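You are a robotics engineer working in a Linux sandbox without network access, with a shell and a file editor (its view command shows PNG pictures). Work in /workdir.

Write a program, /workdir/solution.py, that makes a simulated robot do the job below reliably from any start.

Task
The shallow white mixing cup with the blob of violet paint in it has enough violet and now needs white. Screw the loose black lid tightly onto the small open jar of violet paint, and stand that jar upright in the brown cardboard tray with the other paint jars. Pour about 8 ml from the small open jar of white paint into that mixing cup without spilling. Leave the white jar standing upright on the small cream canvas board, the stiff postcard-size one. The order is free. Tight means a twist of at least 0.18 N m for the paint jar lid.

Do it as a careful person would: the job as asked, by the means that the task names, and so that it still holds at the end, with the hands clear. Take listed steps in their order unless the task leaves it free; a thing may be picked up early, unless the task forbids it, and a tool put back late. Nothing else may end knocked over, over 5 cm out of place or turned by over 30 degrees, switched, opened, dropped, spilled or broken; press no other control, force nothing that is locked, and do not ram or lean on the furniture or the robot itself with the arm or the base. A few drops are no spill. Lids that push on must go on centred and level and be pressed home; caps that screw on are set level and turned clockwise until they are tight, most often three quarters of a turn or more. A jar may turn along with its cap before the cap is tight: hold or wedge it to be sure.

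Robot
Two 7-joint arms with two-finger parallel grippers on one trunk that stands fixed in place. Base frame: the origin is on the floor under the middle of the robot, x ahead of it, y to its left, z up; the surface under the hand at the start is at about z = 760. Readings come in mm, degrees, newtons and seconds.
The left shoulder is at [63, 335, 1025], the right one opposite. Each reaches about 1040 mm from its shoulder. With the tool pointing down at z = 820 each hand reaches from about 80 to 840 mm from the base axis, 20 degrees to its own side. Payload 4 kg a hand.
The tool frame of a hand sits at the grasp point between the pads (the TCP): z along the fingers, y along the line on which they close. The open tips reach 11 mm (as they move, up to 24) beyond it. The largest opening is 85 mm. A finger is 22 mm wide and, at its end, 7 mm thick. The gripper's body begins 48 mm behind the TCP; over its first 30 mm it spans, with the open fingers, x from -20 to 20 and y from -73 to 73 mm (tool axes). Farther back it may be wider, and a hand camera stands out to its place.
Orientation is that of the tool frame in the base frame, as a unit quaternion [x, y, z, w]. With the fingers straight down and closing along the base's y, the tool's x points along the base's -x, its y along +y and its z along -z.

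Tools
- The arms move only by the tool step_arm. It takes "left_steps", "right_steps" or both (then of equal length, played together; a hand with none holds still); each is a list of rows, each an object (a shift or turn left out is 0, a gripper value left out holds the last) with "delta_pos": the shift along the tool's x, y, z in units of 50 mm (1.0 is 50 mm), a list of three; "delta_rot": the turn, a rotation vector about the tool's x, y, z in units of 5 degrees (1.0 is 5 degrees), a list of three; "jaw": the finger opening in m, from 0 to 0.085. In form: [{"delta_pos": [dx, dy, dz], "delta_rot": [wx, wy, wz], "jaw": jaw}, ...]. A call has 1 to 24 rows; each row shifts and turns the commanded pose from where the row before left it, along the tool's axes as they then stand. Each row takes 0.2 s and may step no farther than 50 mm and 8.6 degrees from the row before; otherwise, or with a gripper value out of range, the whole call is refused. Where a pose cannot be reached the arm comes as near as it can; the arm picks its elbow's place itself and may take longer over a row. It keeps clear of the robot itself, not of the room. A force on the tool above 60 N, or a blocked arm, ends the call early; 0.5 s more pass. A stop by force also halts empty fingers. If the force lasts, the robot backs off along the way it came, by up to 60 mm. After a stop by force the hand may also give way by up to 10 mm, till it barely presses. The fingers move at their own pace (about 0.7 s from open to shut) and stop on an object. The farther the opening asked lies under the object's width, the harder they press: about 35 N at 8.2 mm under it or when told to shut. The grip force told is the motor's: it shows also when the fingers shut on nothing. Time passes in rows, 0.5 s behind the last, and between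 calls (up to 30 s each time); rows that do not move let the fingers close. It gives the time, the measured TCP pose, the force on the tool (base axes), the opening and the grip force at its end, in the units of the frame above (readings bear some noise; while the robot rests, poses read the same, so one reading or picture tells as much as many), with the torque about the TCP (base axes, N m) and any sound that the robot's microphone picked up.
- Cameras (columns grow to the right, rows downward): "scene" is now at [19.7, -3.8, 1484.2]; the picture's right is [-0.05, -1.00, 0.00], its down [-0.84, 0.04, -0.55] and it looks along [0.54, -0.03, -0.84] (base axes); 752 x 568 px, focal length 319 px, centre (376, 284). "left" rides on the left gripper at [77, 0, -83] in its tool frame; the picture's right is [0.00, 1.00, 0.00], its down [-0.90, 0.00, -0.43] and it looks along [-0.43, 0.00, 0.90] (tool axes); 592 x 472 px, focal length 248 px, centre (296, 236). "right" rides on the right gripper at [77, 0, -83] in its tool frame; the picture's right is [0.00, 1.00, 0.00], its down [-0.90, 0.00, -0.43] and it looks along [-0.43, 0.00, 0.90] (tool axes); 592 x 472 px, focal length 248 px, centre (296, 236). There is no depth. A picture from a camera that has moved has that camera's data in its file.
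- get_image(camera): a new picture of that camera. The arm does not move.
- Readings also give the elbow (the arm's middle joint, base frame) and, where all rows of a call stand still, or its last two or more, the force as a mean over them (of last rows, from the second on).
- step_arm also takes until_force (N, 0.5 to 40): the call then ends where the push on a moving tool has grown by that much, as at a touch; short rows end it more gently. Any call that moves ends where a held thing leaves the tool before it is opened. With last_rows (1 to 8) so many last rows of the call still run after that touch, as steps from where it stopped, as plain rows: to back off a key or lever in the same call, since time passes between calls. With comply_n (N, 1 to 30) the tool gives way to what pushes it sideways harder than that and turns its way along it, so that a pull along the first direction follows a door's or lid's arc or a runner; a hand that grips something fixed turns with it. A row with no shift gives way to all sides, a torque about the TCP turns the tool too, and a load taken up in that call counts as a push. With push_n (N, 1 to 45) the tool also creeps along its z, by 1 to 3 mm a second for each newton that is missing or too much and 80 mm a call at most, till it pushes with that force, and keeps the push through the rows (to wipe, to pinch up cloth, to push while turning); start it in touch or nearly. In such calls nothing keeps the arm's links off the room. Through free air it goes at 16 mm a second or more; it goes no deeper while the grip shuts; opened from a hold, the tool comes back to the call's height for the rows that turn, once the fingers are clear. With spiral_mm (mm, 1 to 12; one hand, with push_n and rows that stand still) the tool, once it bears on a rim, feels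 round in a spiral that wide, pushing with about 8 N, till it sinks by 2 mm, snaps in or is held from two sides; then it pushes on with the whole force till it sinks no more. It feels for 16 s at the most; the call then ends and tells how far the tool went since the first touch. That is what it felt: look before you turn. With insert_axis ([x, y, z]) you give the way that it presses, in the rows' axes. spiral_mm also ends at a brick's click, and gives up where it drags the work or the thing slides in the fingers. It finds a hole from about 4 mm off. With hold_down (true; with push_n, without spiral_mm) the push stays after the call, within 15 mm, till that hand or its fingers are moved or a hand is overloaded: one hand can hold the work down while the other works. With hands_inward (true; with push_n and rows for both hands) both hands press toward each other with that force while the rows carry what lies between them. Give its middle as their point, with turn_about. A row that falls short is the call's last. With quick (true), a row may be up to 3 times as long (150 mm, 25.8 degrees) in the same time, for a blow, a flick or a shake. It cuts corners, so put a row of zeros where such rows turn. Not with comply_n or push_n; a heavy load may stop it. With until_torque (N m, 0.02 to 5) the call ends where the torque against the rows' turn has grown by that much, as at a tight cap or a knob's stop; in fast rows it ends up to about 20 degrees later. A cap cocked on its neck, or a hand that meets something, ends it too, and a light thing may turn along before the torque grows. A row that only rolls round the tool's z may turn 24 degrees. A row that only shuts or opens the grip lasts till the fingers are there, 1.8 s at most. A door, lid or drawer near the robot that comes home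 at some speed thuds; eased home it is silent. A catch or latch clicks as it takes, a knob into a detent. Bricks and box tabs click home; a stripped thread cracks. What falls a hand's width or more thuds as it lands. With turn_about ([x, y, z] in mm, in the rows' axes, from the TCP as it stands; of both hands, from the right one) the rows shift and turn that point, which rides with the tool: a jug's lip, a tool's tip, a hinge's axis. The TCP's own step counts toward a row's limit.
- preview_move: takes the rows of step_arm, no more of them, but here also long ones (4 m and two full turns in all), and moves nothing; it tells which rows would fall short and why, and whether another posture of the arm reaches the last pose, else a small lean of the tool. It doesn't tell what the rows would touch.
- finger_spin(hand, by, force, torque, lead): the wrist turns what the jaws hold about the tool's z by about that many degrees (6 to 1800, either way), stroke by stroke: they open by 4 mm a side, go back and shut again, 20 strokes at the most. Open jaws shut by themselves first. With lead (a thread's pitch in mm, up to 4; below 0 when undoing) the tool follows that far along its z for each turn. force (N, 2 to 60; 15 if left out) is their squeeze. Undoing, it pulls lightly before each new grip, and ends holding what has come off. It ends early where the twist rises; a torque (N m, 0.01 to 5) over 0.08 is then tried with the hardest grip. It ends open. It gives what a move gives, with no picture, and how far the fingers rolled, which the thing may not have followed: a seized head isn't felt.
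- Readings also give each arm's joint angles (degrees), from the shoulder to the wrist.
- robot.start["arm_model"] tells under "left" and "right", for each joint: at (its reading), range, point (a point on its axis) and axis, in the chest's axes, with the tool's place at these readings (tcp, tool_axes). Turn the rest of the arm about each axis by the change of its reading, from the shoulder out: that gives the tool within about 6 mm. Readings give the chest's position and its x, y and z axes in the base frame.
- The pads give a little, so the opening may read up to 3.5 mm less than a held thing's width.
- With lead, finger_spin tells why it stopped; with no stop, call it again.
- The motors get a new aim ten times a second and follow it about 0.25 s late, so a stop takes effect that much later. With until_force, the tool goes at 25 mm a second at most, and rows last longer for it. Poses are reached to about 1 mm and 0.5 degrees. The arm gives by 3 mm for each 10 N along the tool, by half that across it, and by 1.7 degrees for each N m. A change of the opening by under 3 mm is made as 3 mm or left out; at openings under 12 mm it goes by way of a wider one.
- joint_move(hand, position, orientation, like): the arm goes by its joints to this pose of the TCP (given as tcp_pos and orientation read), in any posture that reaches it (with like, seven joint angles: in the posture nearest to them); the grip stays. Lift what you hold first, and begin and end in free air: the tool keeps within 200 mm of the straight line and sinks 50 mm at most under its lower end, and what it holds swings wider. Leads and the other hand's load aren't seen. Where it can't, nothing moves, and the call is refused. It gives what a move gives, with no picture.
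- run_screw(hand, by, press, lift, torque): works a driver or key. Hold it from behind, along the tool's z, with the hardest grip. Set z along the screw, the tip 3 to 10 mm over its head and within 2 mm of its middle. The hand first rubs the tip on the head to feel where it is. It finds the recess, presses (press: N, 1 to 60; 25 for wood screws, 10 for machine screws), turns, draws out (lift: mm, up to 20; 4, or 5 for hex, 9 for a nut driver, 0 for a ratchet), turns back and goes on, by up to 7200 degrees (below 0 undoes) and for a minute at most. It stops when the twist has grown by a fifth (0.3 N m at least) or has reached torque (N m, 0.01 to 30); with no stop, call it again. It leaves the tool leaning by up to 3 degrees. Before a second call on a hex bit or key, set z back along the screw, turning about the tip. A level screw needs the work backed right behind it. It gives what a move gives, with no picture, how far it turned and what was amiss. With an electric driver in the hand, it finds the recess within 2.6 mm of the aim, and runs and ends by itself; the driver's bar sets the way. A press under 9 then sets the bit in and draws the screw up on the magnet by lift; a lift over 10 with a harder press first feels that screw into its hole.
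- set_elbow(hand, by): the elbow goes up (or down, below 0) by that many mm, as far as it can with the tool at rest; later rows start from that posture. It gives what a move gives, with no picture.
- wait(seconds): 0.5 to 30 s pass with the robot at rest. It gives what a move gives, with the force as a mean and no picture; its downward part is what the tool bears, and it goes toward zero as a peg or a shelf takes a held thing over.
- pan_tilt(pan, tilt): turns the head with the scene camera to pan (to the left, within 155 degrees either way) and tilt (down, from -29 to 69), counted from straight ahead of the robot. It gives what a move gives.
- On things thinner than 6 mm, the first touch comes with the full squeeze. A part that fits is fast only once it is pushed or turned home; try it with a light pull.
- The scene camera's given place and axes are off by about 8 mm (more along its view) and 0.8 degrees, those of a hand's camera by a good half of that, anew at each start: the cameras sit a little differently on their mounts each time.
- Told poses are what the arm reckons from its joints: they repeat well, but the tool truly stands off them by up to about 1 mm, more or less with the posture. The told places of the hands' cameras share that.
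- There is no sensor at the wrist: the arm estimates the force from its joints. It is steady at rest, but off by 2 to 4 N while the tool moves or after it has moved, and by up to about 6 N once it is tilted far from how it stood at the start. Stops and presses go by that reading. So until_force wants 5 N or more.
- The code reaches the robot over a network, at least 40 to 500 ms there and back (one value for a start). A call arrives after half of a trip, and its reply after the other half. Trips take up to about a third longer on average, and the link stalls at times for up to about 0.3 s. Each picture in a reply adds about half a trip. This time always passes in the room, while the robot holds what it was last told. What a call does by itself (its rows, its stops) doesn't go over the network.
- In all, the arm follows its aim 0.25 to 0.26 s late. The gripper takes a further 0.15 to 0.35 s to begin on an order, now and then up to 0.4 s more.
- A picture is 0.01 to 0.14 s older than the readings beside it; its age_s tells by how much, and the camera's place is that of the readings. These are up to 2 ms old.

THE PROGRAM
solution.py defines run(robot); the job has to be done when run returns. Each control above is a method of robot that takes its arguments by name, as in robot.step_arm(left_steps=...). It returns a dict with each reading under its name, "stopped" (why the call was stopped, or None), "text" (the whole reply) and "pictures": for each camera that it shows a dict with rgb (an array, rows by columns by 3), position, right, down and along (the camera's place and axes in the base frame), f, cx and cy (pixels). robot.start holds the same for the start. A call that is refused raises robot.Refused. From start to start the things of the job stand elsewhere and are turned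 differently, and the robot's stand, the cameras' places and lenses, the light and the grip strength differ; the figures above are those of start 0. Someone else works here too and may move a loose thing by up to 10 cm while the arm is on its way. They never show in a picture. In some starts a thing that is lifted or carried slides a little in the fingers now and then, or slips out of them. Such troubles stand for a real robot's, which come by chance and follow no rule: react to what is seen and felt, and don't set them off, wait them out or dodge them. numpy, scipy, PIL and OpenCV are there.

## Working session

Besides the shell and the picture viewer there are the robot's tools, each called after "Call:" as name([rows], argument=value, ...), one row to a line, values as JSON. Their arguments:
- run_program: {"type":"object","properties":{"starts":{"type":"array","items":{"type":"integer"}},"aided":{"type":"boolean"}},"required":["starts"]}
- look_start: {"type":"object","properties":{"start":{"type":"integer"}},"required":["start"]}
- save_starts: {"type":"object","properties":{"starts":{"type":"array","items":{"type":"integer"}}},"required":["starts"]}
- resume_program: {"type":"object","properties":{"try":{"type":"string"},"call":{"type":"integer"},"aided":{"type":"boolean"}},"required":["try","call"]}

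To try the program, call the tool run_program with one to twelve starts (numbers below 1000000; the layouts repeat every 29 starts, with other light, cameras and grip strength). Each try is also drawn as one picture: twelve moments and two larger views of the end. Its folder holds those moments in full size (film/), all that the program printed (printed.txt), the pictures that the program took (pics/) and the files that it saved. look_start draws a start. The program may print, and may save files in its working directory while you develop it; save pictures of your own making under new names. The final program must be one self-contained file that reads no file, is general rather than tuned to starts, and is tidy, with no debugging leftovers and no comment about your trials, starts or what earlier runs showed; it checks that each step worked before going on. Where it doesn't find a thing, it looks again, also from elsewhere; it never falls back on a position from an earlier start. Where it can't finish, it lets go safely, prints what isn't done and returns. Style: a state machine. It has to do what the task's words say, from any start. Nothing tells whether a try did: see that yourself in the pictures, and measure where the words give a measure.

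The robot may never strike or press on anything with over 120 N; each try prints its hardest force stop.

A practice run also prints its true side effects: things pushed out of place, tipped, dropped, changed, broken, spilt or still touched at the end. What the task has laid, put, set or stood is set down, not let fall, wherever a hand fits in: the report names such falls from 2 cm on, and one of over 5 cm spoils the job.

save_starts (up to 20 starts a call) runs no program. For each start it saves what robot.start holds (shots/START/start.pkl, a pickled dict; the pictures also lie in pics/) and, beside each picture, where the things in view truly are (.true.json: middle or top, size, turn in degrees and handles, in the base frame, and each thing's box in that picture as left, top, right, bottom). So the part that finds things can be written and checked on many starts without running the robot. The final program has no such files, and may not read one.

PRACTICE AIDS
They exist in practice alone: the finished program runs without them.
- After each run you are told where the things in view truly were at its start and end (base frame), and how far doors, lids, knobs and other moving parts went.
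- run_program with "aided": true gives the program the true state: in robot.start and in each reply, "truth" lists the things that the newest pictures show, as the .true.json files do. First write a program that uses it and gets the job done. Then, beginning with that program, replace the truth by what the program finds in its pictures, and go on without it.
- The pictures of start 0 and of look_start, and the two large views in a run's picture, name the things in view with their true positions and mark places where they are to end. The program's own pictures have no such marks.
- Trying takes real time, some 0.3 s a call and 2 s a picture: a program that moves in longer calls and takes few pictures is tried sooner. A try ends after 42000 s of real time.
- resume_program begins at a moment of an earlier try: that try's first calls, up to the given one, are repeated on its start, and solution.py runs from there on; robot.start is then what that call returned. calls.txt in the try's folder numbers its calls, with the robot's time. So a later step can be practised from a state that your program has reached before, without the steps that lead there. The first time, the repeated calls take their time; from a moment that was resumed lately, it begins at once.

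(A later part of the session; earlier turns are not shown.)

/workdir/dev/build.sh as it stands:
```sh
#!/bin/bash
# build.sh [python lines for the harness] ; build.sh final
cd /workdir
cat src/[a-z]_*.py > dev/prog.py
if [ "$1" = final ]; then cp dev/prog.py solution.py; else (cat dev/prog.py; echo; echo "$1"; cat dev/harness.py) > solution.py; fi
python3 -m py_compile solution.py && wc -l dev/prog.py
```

```bash
cd /workdir; dev/build.sh "_EXTRA=('pool_volume','has_slid')"; cat dev/sum.py; cat dev/c.sh
```

```text
1691 dev/prog.py
import sys,re,glob
for run in sorted(sum([glob.glob('/workdir/runs/'+a+'*') for a in sys.argv[1:]],[]),key=lambda r:(r[:17],int(r.split('start')[1]))):
    o=[]; worst={}
    for l in open(run+'/log.txt'):
        if l.startswith('STATE'):
            s=l.split()[1]; o.append(''.join(w[:3] for w in s.split('_'))[:6])
        elif l.startswith('SETBACK'): o.append('!['+l[8:60].strip()+']')
        elif l.startswith('END'): o.append(l.split('real')[1].strip()+'s')
        elif 'Error' in l: o.append(l.strip())
        m=re.search(r'^   \. ([\d.]+) .*HELD (\w+) \[(.*?)\] (\S+)',l)
        if m:
            d=[float(x) for x in m[3].split(',')]
            if max(map(abs,d))>4 and max(abs(a-b) for a,b in zip(d,worst.get(m[2],[0,0,0])))>3: worst[m[2]]=d; o.append(f'<{m[1]} {m[2]} {d} {m[4]}>')
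    print(run[14:],*o[:60])
c(){ sed -E 's/ q \[[^]]*\]//; s/ Tz [-0-9.]+ [-0-9.]+//; s/step_ //; s/; the commanded pose.*//; s/stopped in row/STOP/; s/the force on the tool changed by as much as was asked/force/' | cut -c1-${1:-190}; }
s(){ n=$(grep -n SETBACK runs/$1/log.txt | sed -n ${2}p | cut -d: -f1); echo "== $1"; sed -n "$((n-$3)),$((n+$4))p" runs/$1/log.txt | c; }
```

Call:
run_program(starts=[37,50,52,53,55,56,57,29,42,43,49,51], aided=true)

```text
start 37: the program ran to its end; ended at 640 s after 271 calls; force stops 0; side effects: none; picture: runs/015_start37/film.png
truly, at the start (base frame, mm): violet paint jar middle [612.0, -227.0, 779.0], turned -90.0 degrees; paint tray top [713.0, -79.0, 761.0], turned 90.0 degrees; white paint jar middle [409.0, 173.0, 779.0], turned -42.0 degrees; mixing cup middle [435.0, 28.0, 775.0], turned -97.0 degrees; postcard-size canvas board middle [356.0, -327.0, 762.0], turned -102.0 degrees; spare mixing cup middle [560.0, -355.0, 775.0], turned -50.0 degrees; bottle cap middle [520.0, 150.0, 766.0], turned -90.0 degrees; round paintbrush middle [572.0, -450.0, 771.0], turned 0.0 degrees; paint jar lid middle [600.0, 140.0, 765.0], turned -90.0 degrees; fine liner brush middle [570.0, -490.0, 770.0], turned 0.0 degrees; paint jar lid middle [686.0, -154.0, 796.0], turned 102.0 degrees; water jar middle [720.0, -305.0, 804.0], turned -90.0 degrees; brush rest middle [625.0, -470.0, 770.0], turned -90.0 degrees; black paint jar middle [686.0, -154.0, 781.0], turned 102.0 degrees; grass painting middle [561.0, -51.0, 760.0], its own corners [[487.0, 53.0, 760.0], [490.0, -158.0, 760.0], [638.0, -155.0, 760.0], [637.0, 55.0, 760.0]], 100% lying open; paint jar lid middle [686.0, -104.0, 796.0], turned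 68.0 degrees
truly, at the end (base frame, mm): violet paint jar middle [690.0, -33.0, 781.0], turned -109.0 degrees; paint tray top [713.0, -79.0, 761.0], turned 90.0 degrees; white paint jar middle [359.0, -327.0, 783.0], turned -70.0 degrees; mixing cup middle [435.0, 28.0, 775.0], turned -97.0 degrees; postcard-size canvas board middle [356.0, -327.0, 762.0], turned -102.0 degrees; spare mixing cup middle [560.0, -355.0, 775.0], turned -50.0 degrees; wide flat paintbrush middle [360.0, -526.0, 764.0], turned -90.0 degrees; round paintbrush middle [572.0, -450.0, 771.0], turned 0.0 degrees; sponge middle [530.0, -610.0, 776.0]; fine liner brush middle [570.0, -490.0, 770.0], turned 0.0 degrees; brush rest middle [625.0, -470.0, 770.0], turned -90.0 degrees; grass painting middle [566.0, -51.0, 760.0], its own corners [[492.0, 52.0, 760.0], [497.0, -159.0, 760.0], [644.0, -154.0, 760.0], [641.0, 56.0, 760.0]], 100% lying open; paint jar lid middle [686.0, -154.0, 796.0], turned 102.0 degrees; water jar middle [720.0, -305.0, 804.0], turned -90.0 degrees; black paint jar middle [686.0, -154.0, 781.0], turned 102.0 degrees; paint jar lid middle [686.0, -104.0, 796.0], turned 68.0 degrees
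truly, parts that move: desk fan vanes turns from 0 (shut) to 180 (open) degrees: 0 at the start, 0 to 0 on the way, 0 at the end
Setback: there is no clear way to handle the lid.
Setback: the capped violet jar has slid in the left hand.
The job is done.

start 50: the program ran to its end; ended at 375 s after 187 calls; force stops 0; side effects: none; picture: runs/015_start50/film.png
truly, at the start (base frame, mm): violet paint jar middle [478.0, -183.0, 779.0], turned -2.0 degrees; white paint jar middle [426.0, 104.0, 779.0], turned 162.0 degrees; mixing cup middle [299.0, 31.0, 775.0], turned 121.0 degrees; postcard-size canvas board middle [314.0, -327.0, 762.0], turned -77.0 degrees; bottle cap middle [520.0, 150.0, 766.0], turned -90.0 degrees; paint jar lid middle [600.0, 140.0, 765.0], turned -90.0 degrees; spare mixing cup middle [560.0, -355.0, 775.0], turned -50.0 degrees; grass painting middle [561.0, -51.0, 760.0], its own corners [[487.0, 53.0, 760.0], [490.0, -158.0, 760.0], [638.0, -155.0, 760.0], [637.0, 55.0, 760.0]], 100% lying open; round paintbrush middle [572.0, -450.0, 771.0], turned 0.0 degrees; blank drawing sheet middle [545.0, 335.0, 760.0], its own corners [[464.0, 434.0, 760.0], [479.0, 225.0, 760.0], [626.0, 235.0, 760.0], [612.0, 445.0, 760.0]], 100% lying open; fine liner brush middle [570.0, -490.0, 770.0], turned 0.0 degrees; water jar middle [720.0, -305.0, 804.0], turned -90.0 degrees; brush rest middle [625.0, -470.0, 770.0], turned -90.0 degrees; wide flat paintbrush middle [360.0, -526.0, 764.0], turned -90.0 degrees; paint jar lid middle [730.0, -12.0, 796.0], turned 50.0 degrees; black paint jar middle [730.0, -12.0, 781.0], turned 50.0 degrees
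truly, at the end (base frame, mm): violet paint jar middle [836.0, 57.0, 781.0], turned -14.0 degrees; white paint jar middle [317.0, -325.0, 783.0], turned 126.0 degrees; mixing cup middle [299.0, 31.0, 775.0], turned 121.0 degrees; postcard-size canvas board middle [314.0, -327.0, 762.0], turned -77.0 degrees; wide flat paintbrush middle [360.0, -526.0, 764.0], turned -90.0 degrees; spare mixing cup middle [560.0, -355.0, 775.0], turned -50.0 degrees; sponge middle [530.0, -610.0, 776.0]; fine liner brush middle [570.0, -490.0, 770.0], turned 0.0 degrees; round paintbrush middle [572.0, -450.0, 771.0], turned 0.0 degrees; brush rest middle [625.0, -470.0, 770.0], turned -90.0 degrees; grass painting middle [561.0, -51.0, 760.0], its own corners [[487.0, 53.0, 760.0], [490.0, -158.0, 760.0], [638.0, -155.0, 760.0], [637.0, 55.0, 760.0]], 100% lying open; water jar middle [720.0, -305.0, 804.0], turned -90.0 degrees
truly, parts that move: desk fan vanes turns from 0 (shut) to 180 (open) degrees: 0 at the start, 0 to 0 on the way, 0 at the end
The job is done.

start 52: the program ran to its end; ended at 1073 s after 426 calls; force stops 0; side effects: none; picture: runs/015_start52/film.png
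truly, at the start (base frame, mm): violet paint jar middle [725.0, -63.0, 779.0], turned -94.0 degrees; paint tray top [850.0, 64.0, 761.0], turned -89.0 degrees; white paint jar middle [394.0, -20.0, 779.0], turned 57.0 degrees; mixing cup middle [366.0, 111.0, 775.0], turned 108.0 degrees; postcard-size canvas board middle [350.0, -288.0, 762.0], turned -170.0 degrees; bottle cap middle [570.0, 200.0, 766.0], turned -90.0 degrees; paint jar lid middle [650.0, 190.0, 765.0], turned -90.0 degrees; grass painting middle [611.0, -1.0, 760.0], its own corners [[537.0, 103.0, 760.0], [540.0, -108.0, 760.0], [688.0, -105.0, 760.0], [687.0, 105.0, 760.0]], 100% lying open; spare mixing cup middle [610.0, -305.0, 775.0], turned -50.0 degrees; blank drawing sheet middle [595.0, 385.0, 760.0], its own corners [[514.0, 484.0, 760.0], [529.0, 275.0, 760.0], [676.0, 285.0, 760.0], [662.0, 495.0, 760.0]], 100% lying open
truly, at the end (base frame, mm): violet paint jar middle [461.0, -99.0, 779.0], turned -72.0 degrees; paint tray top [850.0, 64.0, 761.0], turned -89.0 degrees; white paint jar middle [351.0, -288.0, 783.0], turned 72.0 degrees; mixing cup middle [366.0, 111.0, 775.0], turned 108.0 degrees; postcard-size canvas board middle [350.0, -288.0, 762.0], turned -170.0 degrees; wide flat paintbrush middle [410.0, -476.0, 764.0], turned -90.0 degrees; spare mixing cup middle [610.0, -305.0, 775.0], turned -50.0 degrees; sponge middle [580.0, -560.0, 776.0]; spare paint drawer middle [453.0, -380.0, 656.0], slid to 0.0 (shut 0.0, open 320.0); round paintbrush middle [622.0, -400.0, 771.0], turned 0.0 degrees; fine liner brush middle [620.0, -440.0, 770.0], turned 0.0 degrees; brush rest middle [675.0, -420.0, 770.0], turned -90.0 degrees; grass painting middle [611.0, -1.0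, 760.0], its own corners [[537.0, 103.0, 760.0], [540.0, -108.0, 760.0], [688.0, -105.0, 760.0], [687.0, 105.0, 760.0]], 100% lying open; water jar middle [770.0, -255.0, 804.0], turned -90.0 degrees
truly, parts that move: spare paint drawer slides from 0 (shut) to 320 (open) mm: 0 at the start, 0 to 0 on the way, 0 at the end; pen drawer slides from 0 (shut) to 320 (open) mm: 0 at the start, 0 to 0 on the way, 0 at the end; desk fan vanes turns from 0 (shut) to 180 (open) degrees: 0 at the start, 0 to 0 on the way, 0 at the end
Setback: there is no clear way to handle the lid.
Setback: there is no clear way to handle the lid.
Not done: screwing the lid tight, standing the violet jar in the tray.

start 53: the program ran to its end; ended at 1033 s after 408 calls; force stops 0; side effects: none; picture: runs/015_start53/film.png
truly, at the start (base frame, mm): violet paint jar middle [522.0, -82.0, 779.0], turned -93.0 degrees; white paint jar middle [265.0, 83.0, 779.0], turned 47.0 degrees; mixing cup middle [405.0, 24.0, 775.0], turned -90.0 degrees; postcard-size canvas board middle [361.0, -125.0, 762.0], turned 95.0 degrees; bottle cap middle [570.0, 200.0, 766.0], turned -90.0 degrees; paint jar lid middle [650.0, 190.0, 765.0], turned -90.0 degrees; blank drawing sheet middle [595.0, 385.0, 760.0], its own corners [[514.0, 484.0, 760.0], [529.0, 275.0, 760.0], [676.0, 285.0, 760.0], [662.0, 495.0, 760.0]], 100% lying open; grass painting middle [611.0, -1.0, 760.0], its own corners [[537.0, 103.0, 760.0], [540.0, -108.0, 760.0], [688.0, -105.0, 760.0], [687.0, 105.0, 760.0]], 100% lying open; pen drawer middle [454.0, 380.0, 656.0], slid to 0.0 (shut 0.0, open 320.0); spare mixing cup middle [610.0, -305.0, 775.0], turned -50.0 degrees; wide bottle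 cap middle [828.0, 268.0, 768.0], turned -50.0 degrees; small bottle cap middle [828.0, 221.0, 769.0], turned -10.0 degrees; bottle cap middle [828.0, 315.0, 768.0], turned -90.0 degrees
truly, at the end (base frame, mm): violet paint jar middle [479.0, -120.0, 779.0], turned -94.0 degrees; paint tray top [874.0, 13.0, 761.0], turned -122.0 degrees; white paint jar middle [362.0, -126.0, 783.0], turned 46.0 degrees; mixing cup middle [405.0, 24.0, 775.0], turned -90.0 degrees; postcard-size canvas board middle [361.0, -125.0, 762.0], turned 95.0 degrees; grass painting middle [611.0, -1.0, 760.0], its own corners [[537.0, 103.0, 760.0], [540.0, -108.0, 760.0], [688.0, -105.0, 760.0], [687.0, 105.0, 760.0]], 100% lying open; blank drawing sheet middle [595.0, 385.0, 760.0], its own corners [[514.0, 484.0, 760.0], [529.0, 275.0, 760.0], [676.0, 285.0, 760.0], [662.0, 495.0, 760.0]], 100% lying open; wide flat paintbrush middle [410.0, -476.0, 764.0], turned -90.0 degrees; spare paint drawer middle [453.0, -380.0, 656.0], slid to 0.0 (shut 0.0, open 320.0); pen drawer middle [454.0, 380.0, 656.0], slid to 0.0 (shut 0.0, open 320.0); fine liner brush middle [620.0, -440.0, 770.0], turned 0.0 degrees; pen cap middle [675.0, 593.0, 766.0], turned 5.0 degrees; sketch pen middle [670.0, 646.0, 765.0], turned 5.0 degrees; water jar middle [770.0, -255.0, 804.0], turned -90.0 degrees; bottle cap middle [570.0, 200.0, 766.0], turned -90.0 degrees
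truly, parts that move: pen drawer slides from 0 (shut) to 320 (open) mm: 0 at the start, 0 to 0 on the way, 0 at the end; spare paint drawer slides from 0 (shut) to 320 (open) mm: 0 at the start, 0 to 0 on the way, 0 at the end; desk fan vanes turns from 0 (shut) to 180 (open) degrees: 0 at the start, 0 to 0 on the way, 0 at the end
Setback: there is no clear way to handle the lid.
Setback: there is no clear way to handle the lid.
Not done: screwing the lid tight, standing the violet jar in the tray.

start 55: the program ran to its end; ended at 432 s after 189 calls; force stops 0; side effects: none; picture: runs/015_start55/film.png
truly, at the start (base frame, mm): violet paint jar middle [682.0, 157.0, 779.0], turned 35.0 degrees; paint tray top [842.0, 79.0, 761.0], turned -76.0 degrees; white paint jar middle [453.0, 71.0, 779.0], turned -48.0 degrees; mixing cup middle [386.0, 248.0, 775.0], turned -174.0 degrees; postcard-size canvas board middle [232.0, -215.0, 762.0], turned 82.0 degrees; bottle cap middle [520.0, 250.0, 766.0], turned -90.0 degrees; blank drawing sheet middle [545.0, 435.0, 760.0], its own corners [[464.0, 534.0, 760.0], [479.0, 325.0, 760.0], [626.0, 335.0, 760.0], [612.0, 545.0, 760.0]], 100% lying open; paint jar lid middle [600.0, 240.0, 765.0], turned -90.0 degrees; desk fan vanes middle [793.0, 587.0, 1025.0], turned to 0.0 degrees (shut 0.0, open 180.0); spare mixing cup middle [560.0, -255.0, 775.0], turned -50.0 degrees; grass painting middle [561.0, 49.0, 760.0], its own corners [[487.0, 153.0, 760.0], [490.0, -58.0, 760.0], [638.0, -55.0, 760.0], [637.0, 155.0, 760.0]], 100% lying open; bottle cap middle [778.0, 365.0, 768.0], turned -90.0 degrees; wide bottle cap middle [778.0, 318.0, 768.0], turned -50.0 degrees; small bottle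 cap middle [778.0, 271.0, 769.0], turned -10.0 degrees; water jar middle [720.0, -205.0, 804.0], turned -90.0 degrees; cap tub middle [800.0, 320.0, 775.0], turned -90.0 degrees
truly, at the end (base frame, mm): white paint jar middle [232.0, -213.0, 783.0], turned -57.0 degrees; mixing cup middle [386.0, 248.0, 775.0], turned -174.0 degrees; postcard-size canvas board middle [232.0, -215.0, 762.0], turned 82.0 degrees; wide flat paintbrush middle [360.0, -426.0, 764.0], turned -90.0 degrees; sponge middle [530.0, -510.0, 776.0]; fine liner brush middle [570.0, -390.0, 770.0], turned 0.0 degrees; round paintbrush middle [572.0, -350.0, 771.0], turned 0.0 degrees; spare mixing cup middle [560.0, -255.0, 775.0], turned -50.0 degrees; brush rest middle [625.0, -370.0, 770.0], turned -90.0 degrees; grass painting middle [561.0, 49.0, 760.0], its own corners [[487.0, 153.0, 760.0], [490.0, -58.0, 760.0], [638.0, -55.0, 760.0], [637.0, 155.0, 760.0]], 100% lying open
truly, parts that move: desk fan vanes turns from 0 (shut) to 180 (open) degrees: 0 at the start, 0 to 0 on the way, 0 at the end
The job is done.

start 56: the program ran to its end; ended at 392 s after 206 calls; force stops 0; side effects: none; picture: runs/015_start56/film.png
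truly, at the start (base frame, mm): violet paint jar middle [685.0, -53.0, 779.0], turned 178.0 degrees; paint tray top [804.0, 95.0, 761.0], turned 167.0 degrees; white paint jar middle [533.0, 244.0, 779.0], turned 80.0 degrees; mixing cup middle [318.0, -63.0, 775.0], turned 7.0 degrees; postcard-size canvas board middle [351.0, -224.0, 762.0], turned -52.0 degrees; bottle cap middle [520.0, 200.0, 766.0], turned -90.0 degrees; blank drawing sheet middle [545.0, 385.0, 760.0], its own corners [[464.0, 485.0, 760.0], [479.0, 275.0, 760.0], [626.0, 285.0, 760.0], [611.0, 495.0, 760.0]], 100% lying open; paint jar lid middle [600.0, 190.0, 765.0], turned -90.0 degrees; spare mixing cup middle [560.0, -305.0, 775.0], turned -50.0 degrees; grass painting middle [561.0, 0.0, 760.0], its own corners [[487.0, 103.0, 760.0], [490.0, -108.0, 760.0], [638.0, -104.0, 760.0], [637.0, 105.0, 760.0]], 100% lying open; paint jar lid middle [737.0, 138.0, 796.0], turned 162.0 degrees; blue paint jar middle [737.0, 138.0, 781.0], turned 162.0 degrees; desk fan vanes middle [793.0, 538.0, 1025.0], turned to 0.0 degrees (shut 0.0, open 180.0); wide bottle cap middle [778.0, 268.0, 768.0], turned -50.0 degrees; bottle cap middle [778.0, 315.0, 768.0], turned -90.0 degrees; small bottle cap middle [778.0, 221.0, 769.0], turned -10.0 degrees
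truly, at the end (base frame, mm): violet paint jar middle [756.0, 90.0, 781.0], turned -165.0 degrees; white paint jar middle [353.0, -224.0, 783.0], turned 38.0 degrees; mixing cup middle [318.0, -63.0, 775.0], turned 7.0 degrees; postcard-size canvas board middle [351.0, -224.0, 762.0], turned -52.0 degrees; wide flat paintbrush middle [360.0, -476.0, 764.0], turned -90.0 degrees; spare mixing cup middle [560.0, -305.0, 775.0], turned -50.0 degrees; sponge middle [530.0, -560.0, 776.0]; grass painting middle [561.0, 0.0, 760.0], its own corners [[487.0, 103.0, 760.0], [490.0, -108.0, 760.0], [638.0, -104.0, 760.0], [637.0, 105.0, 760.0]], 100% lying open; fine liner brush middle [571.0, -440.0, 770.0], turned 0.0 degrees; round paintbrush middle [572.0, -400.0, 771.0], turned 0.0 degrees; brush rest middle [625.0, -420.0, 770.0], turned -90.0 degrees; water jar middle [720.0, -255.0, 804.0], turned -90.0 degrees; bottle cap middle [520.0, 200.0, 766.0], turned -90.0 degrees
truly, parts that move: desk fan vanes turns from 0 (shut) to 180 (open) degrees: 0 at the start, 0 to 0 on the way, 0 at the end
The job is done.

start 57: the program ran to its end; ended at 1096 s after 408 calls; force stops 0; side effects: none; picture: runs/015_start57/film.png
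truly, at the start (base frame, mm): violet paint jar middle [554.0, -61.0, 779.0], turned 43.0 degrees; paint tray top [831.0, 34.0, 761.0], turned 113.0 degrees; white paint jar middle [508.0, 282.0, 779.0], turned 96.0 degrees; mixing cup middle [336.0, 128.0, 775.0], turned 128.0 degrees; postcard-size canvas board middle [308.0, -294.0, 762.0], turned -89.0 degrees; bottle cap middle [570.0, 250.0, 766.0], turned -90.0 degrees; paint jar lid middle [650.0, 240.0, 765.0], turned -90.0 degrees; blank drawing sheet middle [595.0, 435.0, 760.0], its own corners [[514.0, 534.0, 760.0], [529.0, 325.0, 760.0], [676.0, 335.0, 760.0], [662.0, 545.0, 760.0]], 100% lying open; grass painting middle [611.0, 49.0, 760.0], its own corners [[537.0, 153.0, 760.0], [540.0, -58.0, 760.0], [688.0, -55.0, 760.0], [687.0, 155.0, 760.0]], 100% lying open; spare mixing cup middle [610.0, -255.0, 775.0], turned -50.0 degrees; pen drawer middle [454.0, 430.0, 656.0], slid to 0.0 (shut 0.0, open 320.0); round paintbrush middle [622.0, -350.0, 771.0], turned 0.0 degrees; wide flat paintbrush middle [410.0, -426.0, 764.0], turned -90.0 degrees
truly, at the end (base frame, mm): violet paint jar middle [379.0, -80.0, 779.0], turned 45.0 degrees; paint tray top [831.0, 34.0, 761.0], turned 113.0 degrees; white paint jar middle [304.0, -293.0, 783.0], turned 57.0 degrees; mixing cup middle [336.0, 128.0, 775.0], turned 128.0 degrees; postcard-size canvas board middle [308.0, -294.0, 762.0], turned -89.0 degrees; wide flat paintbrush middle [410.0, -426.0, 764.0], turned -90.0 degrees; sponge middle [580.0, -510.0, 776.0]; spare paint drawer middle [453.0, -330.0, 656.0], slid to 0.0 (shut 0.0, open 320.0); round paintbrush middle [622.0, -350.0, 771.0], turned 0.0 degrees; fine liner brush middle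 [620.0, -390.0, 770.0], turned 0.0 degrees; brush rest middle [675.0, -370.0, 770.0], turned -90.0 degrees
truly, parts that move: pen drawer slides from 0 (shut) to 320 (open) mm: 0 at the start, 0 to 0 on the way, 0 at the end; spare paint drawer slides from 0 (shut) to 320 (open) mm: 0 at the start, 0 to 0 on the way, 0 at the end
Setback: there is no clear way to handle the lid.
Setback: there is no clear way to handle the lid.
Not done: screwing the lid tight, standing the violet jar in the tray.

start 29: the program ran to its end; ended at 426 s after 207 calls; force stops 0; side effects: none; picture: runs/015_start29/film.png
truly, at the start (base frame, mm): violet paint jar middle [644.0, -135.0, 779.0], turned 71.0 degrees; paint tray top [829.0, 162.0, 761.0], turned -7.0 degrees; white paint jar middle [263.0, 264.0, 779.0], turned 4.0 degrees; mixing cup middle [269.0, 165.0, 775.0], turned 144.0 degrees; postcard-size canvas board middle [264.0, -59.0, 762.0], turned -98.0 degrees; spare mixing cup middle [560.0, -255.0, 775.0], turned -50.0 degrees; grass painting middle [561.0, 49.0, 760.0], its own corners [[487.0, 153.0, 760.0], [490.0, -58.0, 760.0], [638.0, -55.0, 760.0], [637.0, 155.0, 760.0]], 100% lying open; bottle cap middle [520.0, 250.0, 766.0], turned -90.0 degrees; water jar middle [720.0, -205.0, 804.0], turned -90.0 degrees; round paintbrush middle [572.0, -350.0, 771.0], turned 0.0 degrees; paint jar lid middle [600.0, 240.0, 765.0], turned -90.0 degrees; fine liner brush middle [570.0, -390.0, 770.0], turned 0.0 degrees; blank drawing sheet middle [545.0, 435.0, 760.0], its own corners [[464.0, 534.0, 760.0], [479.0, 325.0, 760.0], [626.0, 335.0, 760.0], [612.0, 545.0, 760.0]], 100% lying open; brush rest middle [625.0, -370.0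, 770.0], turned -90.0 degrees
truly, at the end (base frame, mm): violet paint jar middle [894.0, 175.0, 781.0], turned 53.0 degrees; paint tray top [829.0, 162.0, 761.0], turned -7.0 degrees; white paint jar middle [266.0, -60.0, 783.0], turned 4.0 degrees; mixing cup middle [269.0, 165.0, 775.0], turned 144.0 degrees; postcard-size canvas board middle [264.0, -59.0, 762.0], turned -98.0 degrees; wide flat paintbrush middle [360.0, -426.0, 764.0], turned -90.0 degrees; sponge middle [530.0, -510.0, 776.0]; grass painting middle [561.0, 49.0, 760.0], its own corners [[487.0, 153.0, 760.0], [490.0, -58.0, 760.0], [638.0, -55.0, 760.0], [637.0, 155.0, 760.0]], 100% lying open; fine liner brush middle [570.0, -390.0, 770.0], turned 0.0 degrees; round paintbrush middle [572.0, -350.0, 771.0], turned 0.0 degrees; brush rest middle [625.0, -370.0, 770.0], turned -90.0 degrees; bottle cap middle [520.0, 250.0, 766.0], turned -90.0 degrees; spare mixing cup middle [560.0, -255.0, 775.0], turned -50.0 degrees
truly, parts that move: desk fan vanes turns from 0 (shut) to 180 (open) degrees: 0 at the start, 0 to 0 on the way, 0 at the end
The job is done.

start 42: the program ran to its end; ended at 404 s after 186 calls; force stops 0; side effects: none; picture: runs/015_start42/film.png
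truly, at the start (base frame, mm): violet paint jar middle [497.0, 95.0, 779.0], turned 152.0 degrees; paint tray top [819.0, 33.0, 761.0], turned -15.0 degrees; white paint jar middle [363.0, 304.0, 779.0], turned -1.0 degrees; mixing cup middle [320.0, 201.0, 775.0], turned -177.0 degrees; postcard-size canvas board middle [250.0, -24.0, 762.0], turned -6.0 degrees; grass painting middle [561.0, -1.0, 760.0], its own corners [[487.0, 103.0, 760.0], [490.0, -108.0, 760.0], [638.0, -105.0, 760.0], [637.0, 105.0, 760.0]], 100% lying open; spare mixing cup middle [560.0, -305.0, 775.0], turned -50.0 degrees; blank drawing sheet middle [545.0, 385.0, 760.0], its own corners [[464.0, 484.0, 760.0], [479.0, 275.0, 760.0], [626.0, 285.0, 760.0], [612.0, 495.0, 760.0]], 100% lying open; bottle cap middle [520.0, 200.0, 766.0], turned -90.0 degrees; paint jar lid middle [740.0, 26.0, 796.0], turned -7.0 degrees; green paint jar middle [740.0, 26.0, 781.0], turned -7.0 degrees; water jar middle [720.0, -255.0, 804.0], turned -90.0 degrees; paint jar lid middle [600.0, 190.0, 765.0], turned -90.0 degrees; paint jar lid middle [753.0, 78.0, 796.0], turned -3.0 degrees; paint jar lid middle [788.0, 13.0, 796.0], turned -29.0 degrees; black paint jar middle [753.0, 78.0, 781.0], turned -3.0 degrees
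truly, at the end (base frame, mm): violet paint jar middle [862.0, 38.0, 781.0], turned 91.0 degrees; paint tray top [819.0, 33.0, 761.0], turned -15.0 degrees; white paint jar middle [252.0, -24.0, 783.0], turned -21.0 degrees; mixing cup middle [320.0, 201.0, 775.0], turned -177.0 degrees; postcard-size canvas board middle [250.0, -24.0, 762.0], turned -6.0 degrees; wide flat paintbrush middle [360.0, -476.0, 764.0], turned -90.0 degrees; sponge middle [530.0, -560.0, 776.0]; fine liner brush middle [570.0, -440.0, 770.0], turned 0.0 degrees; grass painting middle [561.0, -1.0, 760.0], its own corners [[487.0, 103.0, 760.0], [490.0, -108.0, 760.0], [638.0, -105.0, 760.0], [637.0, 105.0, 760.0]], 100% lying open; round paintbrush middle [572.0, -400.0, 771.0], turned 0.0 degrees; bottle cap middle [520.0, 200.0, 766.0], turned -90.0 degrees; brush rest middle [625.0, -420.0, 770.0], turned -90.0 degrees; spare mixing cup middle [560.0, -305.0, 775.0], turned -50.0 degrees
truly, parts that move: desk fan vanes turns from 0 (shut) to 180 (open) degrees: 0 at the start, 0 to 0 on the way, 0 at the end
The job is done.

start 43: the program ran to its end; ended at 1077 s after 337 calls; force stops 0; side effects: jar violet tipped; picture: runs/015_start43/film.png
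truly, at the start (base frame, mm): violet paint jar middle [494.0, 83.0, 779.0], turned -120.0 degrees; paint tray top [871.0, -12.0, 761.0], turned -120.0 degrees; white paint jar middle [461.0, -65.0, 779.0], turned -36.0 degrees; mixing cup middle [271.0, 143.0, 775.0], turned -176.0 degrees; postcard-size canvas board middle [342.0, -167.0, 762.0], turned 21.0 degrees; bottle cap middle [520.0, 200.0, 766.0], turned -90.0 degrees; paint jar lid middle [600.0, 190.0, 765.0], turned -90.0 degrees; grass painting middle [561.0, -1.0, 760.0], its own corners [[487.0, 103.0, 760.0], [490.0, -108.0, 760.0], [638.0, -105.0, 760.0], [637.0, 105.0, 760.0]], 100% lying open; blank drawing sheet middle [545.0, 385.0, 760.0], its own corners [[464.0, 484.0, 760.0], [479.0, 275.0, 760.0], [626.0, 285.0, 760.0], [612.0, 495.0, 760.0]], 100% lying open; spare mixing cup middle [560.0, -305.0, 775.0], turned -50.0 degrees; water jar middle [720.0, -255.0, 804.0], turned -90.0 degrees
truly, at the end (base frame, mm): violet paint jar middle [857.0, -71.0, 778.0], turned 72.0 degrees; white paint jar middle [342.0, -168.0, 783.0], turned -15.0 degrees; mixing cup middle [271.0, 143.0, 775.0], turned -176.0 degrees; postcard-size canvas board middle [342.0, -167.0, 762.0], turned 21.0 degrees; wide flat paintbrush middle [360.0, -476.0, 764.0], turned -90.0 degrees; sponge middle [530.0, -560.0, 776.0]; grass painting middle [560.0, 0.0, 760.0], its own corners [[487.0, 103.0, 760.0], [489.0, -108.0, 760.0], [636.0, -105.0, 760.0], [636.0, 105.0, 760.0]], 100% lying open; spare mixing cup middle [560.0, -305.0, 775.0], turned -50.0 degrees; fine liner brush middle [570.0, -440.0, 770.0], turned 0.0 degrees; round paintbrush middle [572.0, -400.0, 771.0], turned 0.0 degrees; brush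 rest middle [625.0, -420.0, 770.0], turned -90.0 degrees; bottle cap middle [520.0, 200.0, 766.0], turned -90.0 degrees; water jar middle [720.0, -255.0, 804.0], turned -90.0 degrees
truly, parts that move: desk fan vanes turns from 0 (shut) to 180 (open) degrees: 0 at the start, 0 to 0 on the way, 0 at the end
Setback: the capped violet jar slipped out of the left hand.
Setback: the capped violet jar is not where it was.
Setback: the capped violet jar is not to be seen.
Setback: the capped violet jar is not to be seen.
Setback: the capped violet jar is not where it was.
Setback: there is no clear way to handle the white jar.
Not done: standing the violet jar in the tray.

start 49: the program ran to its end; ended at 379 s after 190 calls; force stops 0; side effects: none; picture: runs/015_start49/film.png
truly, at the start (base frame, mm): violet paint jar middle [549.0, -92.0, 779.0], turned 59.0 degrees; paint tray top [779.0, -9.0, 761.0], turned 175.0 degrees; white paint jar middle [368.0, 14.0, 779.0], turned -3.0 degrees; mixing cup middle [287.0, 58.0, 775.0], turned 175.0 degrees; postcard-size canvas board middle [239.0, -186.0, 762.0], turned 121.0 degrees; bottle cap middle [520.0, 200.0, 766.0], turned -90.0 degrees; spare mixing cup middle [560.0, -305.0, 775.0], turned -50.0 degrees; paint jar lid middle [600.0, 190.0, 765.0], turned -90.0 degrees; round paintbrush middle [572.0, -400.0, 771.0], turned 0.0 degrees; grass painting middle [561.0, -1.0, 760.0], its own corners [[487.0, 103.0, 760.0], [490.0, -108.0, 760.0], [638.0, -105.0, 760.0], [637.0, 105.0, 760.0]], 100% lying open; blank drawing sheet middle [545.0, 385.0, 760.0], its own corners [[464.0, 484.0, 760.0], [479.0, 275.0, 760.0], [626.0, 285.0, 760.0], [612.0, 495.0, 760.0]], 100%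 lying open; water jar middle [720.0, -255.0, 804.0], turned -90.0 degrees; fine liner brush middle [570.0, -440.0, 770.0], turned 0.0 degrees; wide flat paintbrush middle [360.0, -476.0, 764.0], turned -90.0 degrees
truly, at the end (base frame, mm): white paint jar middle [238.0, -182.0, 783.0], turned 17.0 degrees; mixing cup middle [287.0, 58.0, 775.0], turned 175.0 degrees; postcard-size canvas board middle [239.0, -186.0, 762.0], turned 121.0 degrees; wide flat paintbrush middle [360.0, -476.0, 764.0], turned -90.0 degrees; sponge middle [530.0, -560.0, 776.0]; fine liner brush middle [570.0, -440.0, 770.0], turned 0.0 degrees; round paintbrush middle [572.0, -400.0, 771.0], turned 0.0 degrees; brush rest middle [625.0, -420.0, 770.0], turned -90.0 degrees; spare mixing cup middle [560.0, -305.0, 775.0], turned -50.0 degrees; grass painting middle [561.0, 0.0, 760.0], its own corners [[487.0, 103.0, 760.0], [491.0, -108.0, 760.0], [638.0, -104.0, 760.0], [636.0, 106.0, 760.0]], 100% lying open
truly, parts that move: desk fan vanes turns from 0 (shut) to 180 (open) degrees: 0 at the start, 0 to 0 on the way, 0 at the end
The job is done.

start 51: the program ran to its end; ended at 905 s after 317 calls; force stops 0; side effects: jar white tipped; something was spilt; picture: runs/015_start51/film.png
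truly, at the start (base frame, mm): violet paint jar middle [645.0, 69.0, 779.0], turned 21.0 degrees; paint tray top [925.0, -2.0, 761.0], turned -160.0 degrees; white paint jar middle [434.0, 188.0, 779.0], turned 65.0 degrees; mixing cup middle [504.0, -34.0, 775.0], turned 19.0 degrees; postcard-size canvas board middle [737.0, -220.0, 762.0], turned 171.0 degrees; bottle cap middle [670.0, 150.0, 766.0], turned -90.0 degrees; blank drawing sheet middle [695.0, 335.0, 760.0], its own corners [[614.0, 434.0, 760.0], [629.0, 225.0, 760.0], [776.0, 235.0, 760.0], [762.0, 445.0, 760.0]], 100% lying open; grass painting middle [711.0, -51.0, 760.0], its own corners [[637.0, 53.0, 760.0], [640.0, -158.0, 760.0], [788.0, -155.0, 760.0], [787.0, 55.0, 760.0]], 100% lying open; spare mixing cup middle [710.0, -355.0, 775.0], turned -50.0 degrees; pen drawer middle [554.0, 330.0, 656.0], slid to 0.0 (shut 0.0, open 320.0); paint jar lid middle [750.0, 140.0, 765.0], turned -90.0 degrees; round paintbrush middle [722.0, -450.0, 771.0], turned 0.0 degrees; wide flat paintbrush middle [510.0, -526.0, 764.0], turned -90.0 degrees; paint jar lid middle [845.0, -2.0, 796.0], turned -165.0 degrees; water jar middle [870.0, -305.0, 804.0], turned -90.0 degrees
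truly, at the end (base frame, mm): violet paint jar middle [899.0, -28.0, 781.0], turned 10.0 degrees; paint tray top [925.0, -2.0, 761.0], turned -160.0 degrees; white paint jar middle [554.0, -9.0, 776.0], turned 17.0 degrees; mixing cup middle [504.0, -34.0, 775.0], turned 19.0 degrees; postcard-size canvas board middle [737.0, -220.0, 762.0], turned 171.0 degrees; paint jar lid middle [845.0, -2.0, 796.0], turned -165.0 degrees; grass painting middle [711.0, -51.0, 760.0], its own corners [[636.0, 51.0, 760.0], [641.0, -159.0, 760.0], [789.0, -154.0, 760.0], [786.0, 55.0, 760.0]], 100% lying open; paint jar lid middle [899.0, -28.0, 796.0], turned -43.0 degrees; blue paint jar middle [845.0, -2.0, 781.0], turned -165.0 degrees; paint jar lid middle [892.0, 15.0, 796.0], turned -140.0 degrees; yellow paint jar middle [892.0, 15.0, 781.0], turned -140.0 degrees; paint jar lid middle [958.0, -19.0, 796.0], turned 178.0 degrees; water bottle cap middle [1000.0, -220.0, 867.0], turned -90.0 degrees; paint jar lid middle [939.0, 32.0, 796.0], turned -174.0 degrees; water jar middle [870.0, -305.0, 804.0], turned -90.0 degrees; paint tray middle [925.0, -2.0, 769.0], turned -160.0 degrees
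truly, parts that move: pen drawer slides from 0 (shut) to 320 (open) mm: 0 at the start, 0 to 0 on the way, 0 at the end; spare paint drawer slides from 0 (shut) to 320 (open) mm: 0 at the start, 0 to 0 on the way, 0 at the end; desk fan vanes turns from 0 (shut) to 180 (open) degrees: 0 at the start, 0 to 0 on the way, 0 at the end; desk fan speed dial turns from 0 (shut) to 120 (open) degrees: 0 at the start, 0 to 0 on the way, 0 at the end
Setback: the white jar has slid in the left hand.
Setback: the white jar slipped out of the left hand.
Setback: there is no clear way to handle the white jar.
Setback: there is no clear way to handle the white jar.
Setback: the white jar is not where it was.
Not done: pouring the white paint, standing the white jar on the board.
```

```bash
cd /workdir; python3 dev/sum.py 015; . dev/c.sh; s 015_start52 1 12 1; s 015_start53 1 6 1; s 015_start37 1 6 1
```

```text
015_start29 sur brilid holjar shijar holjar taklid sealid scrlid takcap stocap takwhi pou plawhi fin 989s
015_start37 sur brilid holjar shijar holjar taklid ![there is no clear way to handle the lid] rec sur brilid holjar shijar holjar taklid sealid scrlid takcap stocap <442.2 capped [-4.8, -0.7, -14.9] 0> ![the capped violet jar has slid in the left hand] rec <448.0 capped [-5.5, -1.1, -2.6] 0> sur takwhi pou plawhi fin 1151s
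015_start42 sur brilid holjar taklid sealid scrlid takcap stocap takwhi pou plawhi fin 1053s
015_start43 sur brilid holjar taklid sealid scrlid takcap stocap <290.6 capped [4.7, 14.7, -76.2] 90> ![the capped violet jar slipped out of the left hand] rec sur takcap ![the capped violet jar is not where it was] rec sur rec sur rec sur takcap ![the capped violet jar is not where it was] rec sur rec sur rec sur takwhi ![there is no clear way to handle the white jar] rec sur takwhi pou <1005.1 white [1.8, -0.2, -15.3] 0> plawhi fin 1975s
015_start49 sur brilid holjar taklid sealid scrlid takcap stocap takwhi pou plawhi fin 1007s
015_start50 sur brilid holjar taklid sealid scrlid takcap stocap takwhi pou plawhi fin 870s
015_start51 sur brilid holjar taklid sealid scrlid takcap stocap takwhi pou ![the white jar has slid in the left hand] rec sur takwhi pou <457.0 white [23.9, 30.0, -57.8] 90> ![the white jar slipped out of the left hand] rec sur takwhi ![there is no clear way to handle the white jar] rec sur takwhi ![there is no clear way to handle the white jar] rec sur takwhi ![the white jar is not where it was] rec sur takwhi ![there is no clear way to handle the white jar] rec sur takwhi ![there is no clear way to handle the white jar] rec sur fin 1318s
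015_start52 sur brilid holjar shijar holjar taklid ![there is no clear way to handle the lid] rec sur brilid holjar shijar holjar taklid ![there is no clear way to handle the lid] rec sur brilid holjar shijar holjar taklid ![there is no clear way to handle the lid] rec sur brilid holjar shijar holjar taklid ![there is no clear way to handle the lid] rec sur brilid holjar shijar holjar taklid ![there is no clear way to handle the lid] rec sur brilid holjar shijar holjar taklid ![there is no clear way to handle the lid] rec sur brilid holjar shijar holjar taklid ![there is no clear way to handle the lid] rec sur takwhi pou plawhi
015_start53 sur brilid holjar taklid ![there is no clear way to handle the lid] rec sur brilid holjar shijar holjar taklid ![there is no clear way to handle the lid] rec sur brilid holjar shijar holjar taklid ![there is no clear way to handle the lid] rec sur brilid holjar shijar holjar taklid ![there is no clear way to handle the lid] rec sur brilid holjar shijar holjar taklid ![there is no clear way to handle the lid] rec sur brilid holjar shijar holjar taklid ![there is no clear way to handle the lid] rec sur brilid holjar shijar holjar taklid ![there is no clear way to handle the lid] rec sur takwhi pou plawhi fin 1576s
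015_start55 sur brilid holjar taklid sealid scrlid takcap stocap takwhi pou plawhi fin 891s
015_start56 sur brilid holjar shijar holjar taklid sealid scrlid takcap stocap takwhi pou plawhi fin 949s
015_start57 sur brilid holjar taklid ![there is no clear way to handle the lid] rec sur brilid holjar shijar holjar taklid ![there is no clear way to handle the lid] rec sur brilid holjar shijar <347.5 violet [0.9, -0.1, -15.0] 0> holjar taklid ![there is no clear way to handle the lid] rec sur brilid holjar shijar holjar taklid ![there is no clear way to handle the lid] rec sur brilid holjar shijar holjar taklid ![there is no clear way to handle the lid] rec sur brilid holjar shijar holjar taklid ![there is no clear way to handle the lid] rec sur brilid holjar shijar holjar taklid ![there is no clear way to handle the lid] rec sur takwhi pou plawhi fin
== 015_start52
   . 106.5 r 2  [500.5, -121.0, 167.7, 90.0, 65.9] w 50.0 0.0 F [-0.9, -1.4, 1.0]
  pic 11 right
  find violet 135.0 [500.4, -61.2] ERR [-0.6, -1.2] 0.0s
   . 109.0 r 8  [500.2, -61.1, 46.3, 90.0, 65.9] w 50.0 0.0 F [-1.2, -1.5, 0.5]
  pic 12 right
  find violet 135.0 [500.4, -61.3] ERR [-0.6, -1.3] 0.0s
   . 110.3 r 2  [500.2, -60.8, 46.3, 90.1, 66.5] w 50.0 0.0 F [-0.1, -1.8, 0.4]
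   . 112.9 r 10 {'until_force': 7.0} [501.1, -61.7, 0.1, 90.0, 65.9] w 50.0 0.0 F [0.2, -1.4, 0.8]
   . 113.9 r 2  [499.9, -61.5, 0.2, 89.9, 65.9] w 50.0 0.1 F [0.3, -0.8, 0.5]
   . 115.6 r 2  [499.9, -61.5, 0.2, 89.9, 65.9] w 30.4 40.3 F [0.2, -0.8, 0.6]
STATE take_lid 115.6 real 144
  plan 0.0 lid NONE 0.8s
SETBACK there is no clear way to handle the lid
STATE recover 115.6 real 145
== 015_start53
   . 84.0 r 2  [522.0, -83.7, -0.6, 79.8, 66.1] w 50.4 0.1 F [-0.2, 3.9, 3.3]
   . 85.0 r 2  [521.0, -82.8, 0.6, 80.3, 65.6] w 50.4 0.0 F [0.7, 4.0, 3.2]
   . 86.0 r 2  [520.9, -83.3, -0.5, 79.8, 66.2] w 50.4 0.0 F [0.7, 3.7, 2.4]
   . 87.4 r 2  [520.9, -83.2, -0.4, 79.8, 66.2] w 31.2 34.9 F [0.6, 3.8, 2.9]
STATE take_lid 87.4 real 119
  plan 0.0 lid NONE 0.8s
SETBACK there is no clear way to handle the lid
STATE recover 87.4 real 120
== 015_start37
   . 123.6 r 10 {'until_force': 7.0} [459.6, -120.5, -0.7, 89.7, 66.1] w 50.0 0.0 F [-0.5, 0.3, -0.9]
   . 124.6 r 2  [459.3, -121.9, -0.6, 90.3, 65.6] w 50.0 0.1 F [-0.7, -0.9, -2.0]
   . 125.7 r 2  [459.2, -120.7, 0.2, 89.7, 66.2] w 50.0 0.0 F [-1.3, -1.9, -2.3]
   . 127.3 r 2  [459.2, -120.7, 0.3, 89.7, 66.2] w 31.2 36.2 F [-1.4, -2.0, -2.2]
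STATE take_lid 127.3 real 152
  plan 0.0 lid NONE 0.8s
SETBACK there is no clear way to handle the lid
STATE recover 127.3 real 153
```

```bash
cd /workdir; . dev/c.sh; s 015_start51 1 22 25 ; s 015_start43 1 22 6
```

```text
== 015_start51
  plan 52.0 white cost 4.6 [433.9, 186.7, 0.0, 20.0, 52.0] [371.2, 13.0, 15.0, -20.0, 52.0] [447.6, 11.4, 55.0, -40.0, 52.0] [629.8, -131.7, 15.0, -40.0, 52.0] [737.0, -221.7, 4.0, -40.0, 52
   . 335.1 joint l 0  [443.0, 237.8, 163.4, 260.0, 52.2] w 38.1 0.0 F [-0.9, 0.0, -2.1]
   . 336.5 l 2  [442.8, 237.8, 163.7, 260.0, 52.2] w 50.0 0.1 F [-0.8, -0.3, -1.9]
  pic 22 left
  find white 135.0 [433.7, 185.4] ERR [-0.3, -2.6] 0.0s
   . 338.8 l 8  [433.8, 185.8, 45.2, 259.8, 51.8] w 50.0 0.2 F [0.0, -0.6, -1.7]
  pic 23 left
  find white 135.0 [433.5, 185.5] ERR [-0.5, -2.5] 0.0s
   . 340.0 l 2  [433.8, 185.9, 46.6, 259.8, 51.8] w 50.0 0.0 F [0.2, -0.6, -1.8]
   . 342.5 l 10 {'until_force': 7.0} [433.5, 184.9, -0.0, 260.2, 51.9] w 50.0 0.0 F [0.1, -0.8, -2.6]
   . 343.5 l 2  [433.4, 184.9, 0.2, 260.2, 51.9] w 50.0 0.1 F [0.2, -0.8, -2.6]
   . 344.4 l 2  [433.8, 186.1, -0.0, 260.2, 52.5] w 50.0 0.0 F [0.2, -1.2, -2.5]
   . 345.4 l 2  [433.5, 185.1, -0.0, 259.7, 52.0] w 50.0 0.1 F [0.5, -0.8, -2.2]
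   . 346.8 l 2  [433.5, 185.1, -0.0, 259.7, 52.0] w 30.5 30.4 F [0.5, -0.7, -2.1]
STATE pour 346.8 real 615
  plan 52.0 white cost 1.99 [527.1, 103.0, 15.0, -100.0, 52.0] [538.8, 27.5, 55.0, -120.0, 52.0] [15.0, 55.0]  0.1s
   . 347.9 l 2  [432.9, 185.2, 14.7, 259.7, 52.0] w 30.5 30.7 F [0.1, -0.8, -2.7] HELD white [-2.9, 0.6, 0.3] 0
  pic 24 left ('white ', [434.0, 188.0, 794.0], 65.0, 0)
  has_slid False
   . 350.1 l 6  [527.6, 103.3, 14.5, 260.0, 52.0] w 30.5 30.6 F [0.1, 0.2, -2.8] HELD white [-3.9, 0.8, -1.5] 4
  pic 25 left ('white ', [529.0, 108.0, 792.0], 65.0, 4)
  has_slid True
SETBACK the white jar has slid in the left hand
STATE recover 350.1 real 622
   . 351.6 l 2  [527.5, 103.5, 2.7, 260.0, 52.0] w 44.3 0.1 F [0.1, 0.0, -2.3]
   . 353.1 l 4  [527.4, 103.3, 48.4, 259.9, 52.0] w 44.3 0.1 F [-0.3, -0.8, -2.3]
   . 354.6 l 4  [533.5, 135.3, 152.2, 260.1, 52.0] w 44.3 0.0 F [-0.1, 0.4, -1.7]
   . 355.5 r 2  [380.0, -500.2, 270.4, 60.1, 0.4] w 43.5 0.1 F [-0.5, -0.6, 0.6]
STATE survey 355.5 real 631
   . 357.1 l 2  [533.8, 135.2, 151.6, 260.0, 52.0] w 85.3 0.1 F [0.0, 0.6, -1.8]
   . 358.9 r 2  [379.9, -500.2, 270.4, 60.1, 0.4] w 85.3 0.1 F [-0.5, -0.6, 0.7]
  plan 0.0 None cost 0.3 [417.0, 160.0, 257.0, 160.0, 0.0] [257.0] [-23.0, 31.0, -75.0, 95.0, 31.0, 78.0, 143.0] 0.0s
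   . 363.1 joint l 0  [416.9, 160.1, 256.9, 160.1, 0.1] w 85.3 0.0 F [-0.3, 0.0, 0.0]
  pic 26 left
  plan 0.0 None cost 0.58 [580.0, 190.0, 240.0, 70.0, 0.0] [240.0] [-9.0, 42.0, -50.0, 68.0, 31.0, 83.0, -106.0] 0.0s
   . 376.6 joint l 0  [580.1, 190.2, 240.6, 69.8, 0.1] w 85.3 0.0 F [0.3, -0.5, -0.8]
  pic 27 left
  plan 0.0 None cost 0.29 [770.0, 110.0, 220.0, -20.0, 22.0] [220.0] [1.0, 56.0, -50.0, 47.0, 45.0, 68.0, -16.0] 0.0s
   . 382.0 joint l 0  [769.5, 110.5, 219.5, -20.0, 22.2] w 85.3 0.0 F [0.5, -0.5, -0.1]
  pic 28 left
  plan 0.0 None cost 4.69 [380.0, 500.0, 270.0, -20.0, 0.0] [270.0] [30.0, 17.0, 75.0, 102.0, -17.0, 75.0, 69.0] 0.1s
   . 388.4 joint l 0  [380.3, 499.7, 270.3, -19.9, -0.2] w 85.3 0.1 F [0.3, -0.4, 0.4]
  plan 0.0 None cost 0.49 [417.0, -160.0, 257.0, -160.0, 0.0] [257.0] [-23.0, 31.0, -75.0, 95.0, 31.0, 78.0, 143.0] 0.0s
   . 394.6 joint r 0  [417.2, -159.6, 257.4, 200.0, 0.1] w 85.3 0.1 F [-0.2, 0.5, -1.3]
  pic 29 right
  plan 0.0 None cost 0.58 [580.0, -190.0, 240.0, -70.0, 0.0] [240.0] [-9.0, 42.0, -50.0, 68.0, 31.0, 84.0, -107.0] 0.0s
   . 408.1 joint r 0  [580.1, -190.4, 239.5, -69.9, -0.0] w 85.3 0.1 F [-0.4, 0.3, -0.3]
  pic 30 right
== 015_start43
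  pic 13 left
  find capped 135.0 [494.5, 80.3] ERR [-0.5, -2.7] 0.0s
   . 272.6 l 2  [494.8, 79.4, 47.9, 49.9, 57.4] w 44.8 0.0 F [-0.8, -3.0, -0.9]
   . 273.7 l 2  [494.9, 79.8, 47.7, 50.0, 58.0] w 44.8 0.1 F [-0.3, -3.2, -1.2]
   . 276.4 l 10 {'until_force': 7.0} [494.3, 80.7, 0.3, 49.9, 58.2] w 44.8 0.0 F [0.2, -4.2, -0.5]
   . 277.5 l 2  [494.3, 80.7, 0.7, 50.1, 58.2] w 44.8 0.0 F [0.1, -4.2, -0.4]
   . 278.6 l 2  [494.5, 80.2, -0.3, 50.0, 58.0] w 44.8 0.0 F [0.5, -3.3, -0.5]
   . 280.2 l 2  [494.4, 80.1, -0.2, 50.0, 57.9] w 28.7 44.0 F [0.3, -3.5, -0.1]
STATE stow_capped 280.2 real 660
  plan 58.0 capped cost 3.82 [732.1, -38.4, 15.0, 10.0, 58.0] [849.9, -84.1, 2.0, -10.0, 58.0] [15.0, 75.0]  0.1s
   . 281.7 l 2  [494.3, 80.2, 14.1, 50.2, 58.1] w 28.7 43.7 F [0.8, -4.3, -1.9] HELD capped [2.5, -0.1, 0.9] 1
  pic 14 left ('violet', [496.0, 82.0, 794.0], -121.0, 1)
  has_slid False
   . 285.1 l 12  [731.7, -38.3, 14.7, 10.0, 57.9] w 28.7 43.8 F [1.7, -2.1, 0.2] HELD capped [1.3, 0.1, -1.7] 1
  pic 15 left ('violet', [733.0, -38.0, 793.0], -159.0, 1)
  has_slid False
  pic 16 left ('violet', [733.0, -38.0, 793.0], -159.0, 1)
  find tray 135.0 [870.2, -15.9, 59.4] ERR [-0.8, -3.9] 0.7s
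   . 288.3 l 6  [732.3, -38.2, 75.9, 10.0, 57.9] w 28.7 43.7 F [1.6, -0.6, -0.3] HELD capped [1.7, -0.1, -1.9] 1
  pic 17 left ('violet', [734.0, -38.0, 853.0], -159.0, 1)
  has_slid False
   . 290.6 l 6  [850.0, -84.6, 75.2, -9.9, 57.9] w 0.0 32.0 F [3.4, -0.4, 1.1] HELD capped [4.7, 14.7, -76.2] 90 STOP 6 (left hand): the held thing left the tool
SETBACK the capped violet jar slipped out of the left hand
STATE recover 290.6 real 691
   . 292.2 l 2  [850.3, -84.7, 75.7, -10.0, 58.0] w 44.4 0.1 F [3.3, 0.1, 0.2]
   . 293.1 l 1  [850.3, -84.8, 75.7, -10.0, 58.0] w 44.4 0.0 F [3.3, 0.3, 0.3]
   . 294.4 l 2  [827.5, -79.9, 141.9, -9.9, 58.0] w 44.4 0.1 F [2.5, -1.0, -0.2]
   . 295.4 r 2  [380.2, -500.3, 270.2, 108.0, 0.2] w 50.8 0.0 F [0.3, -0.5, -0.2]
STATE survey 295.4 real 698
```

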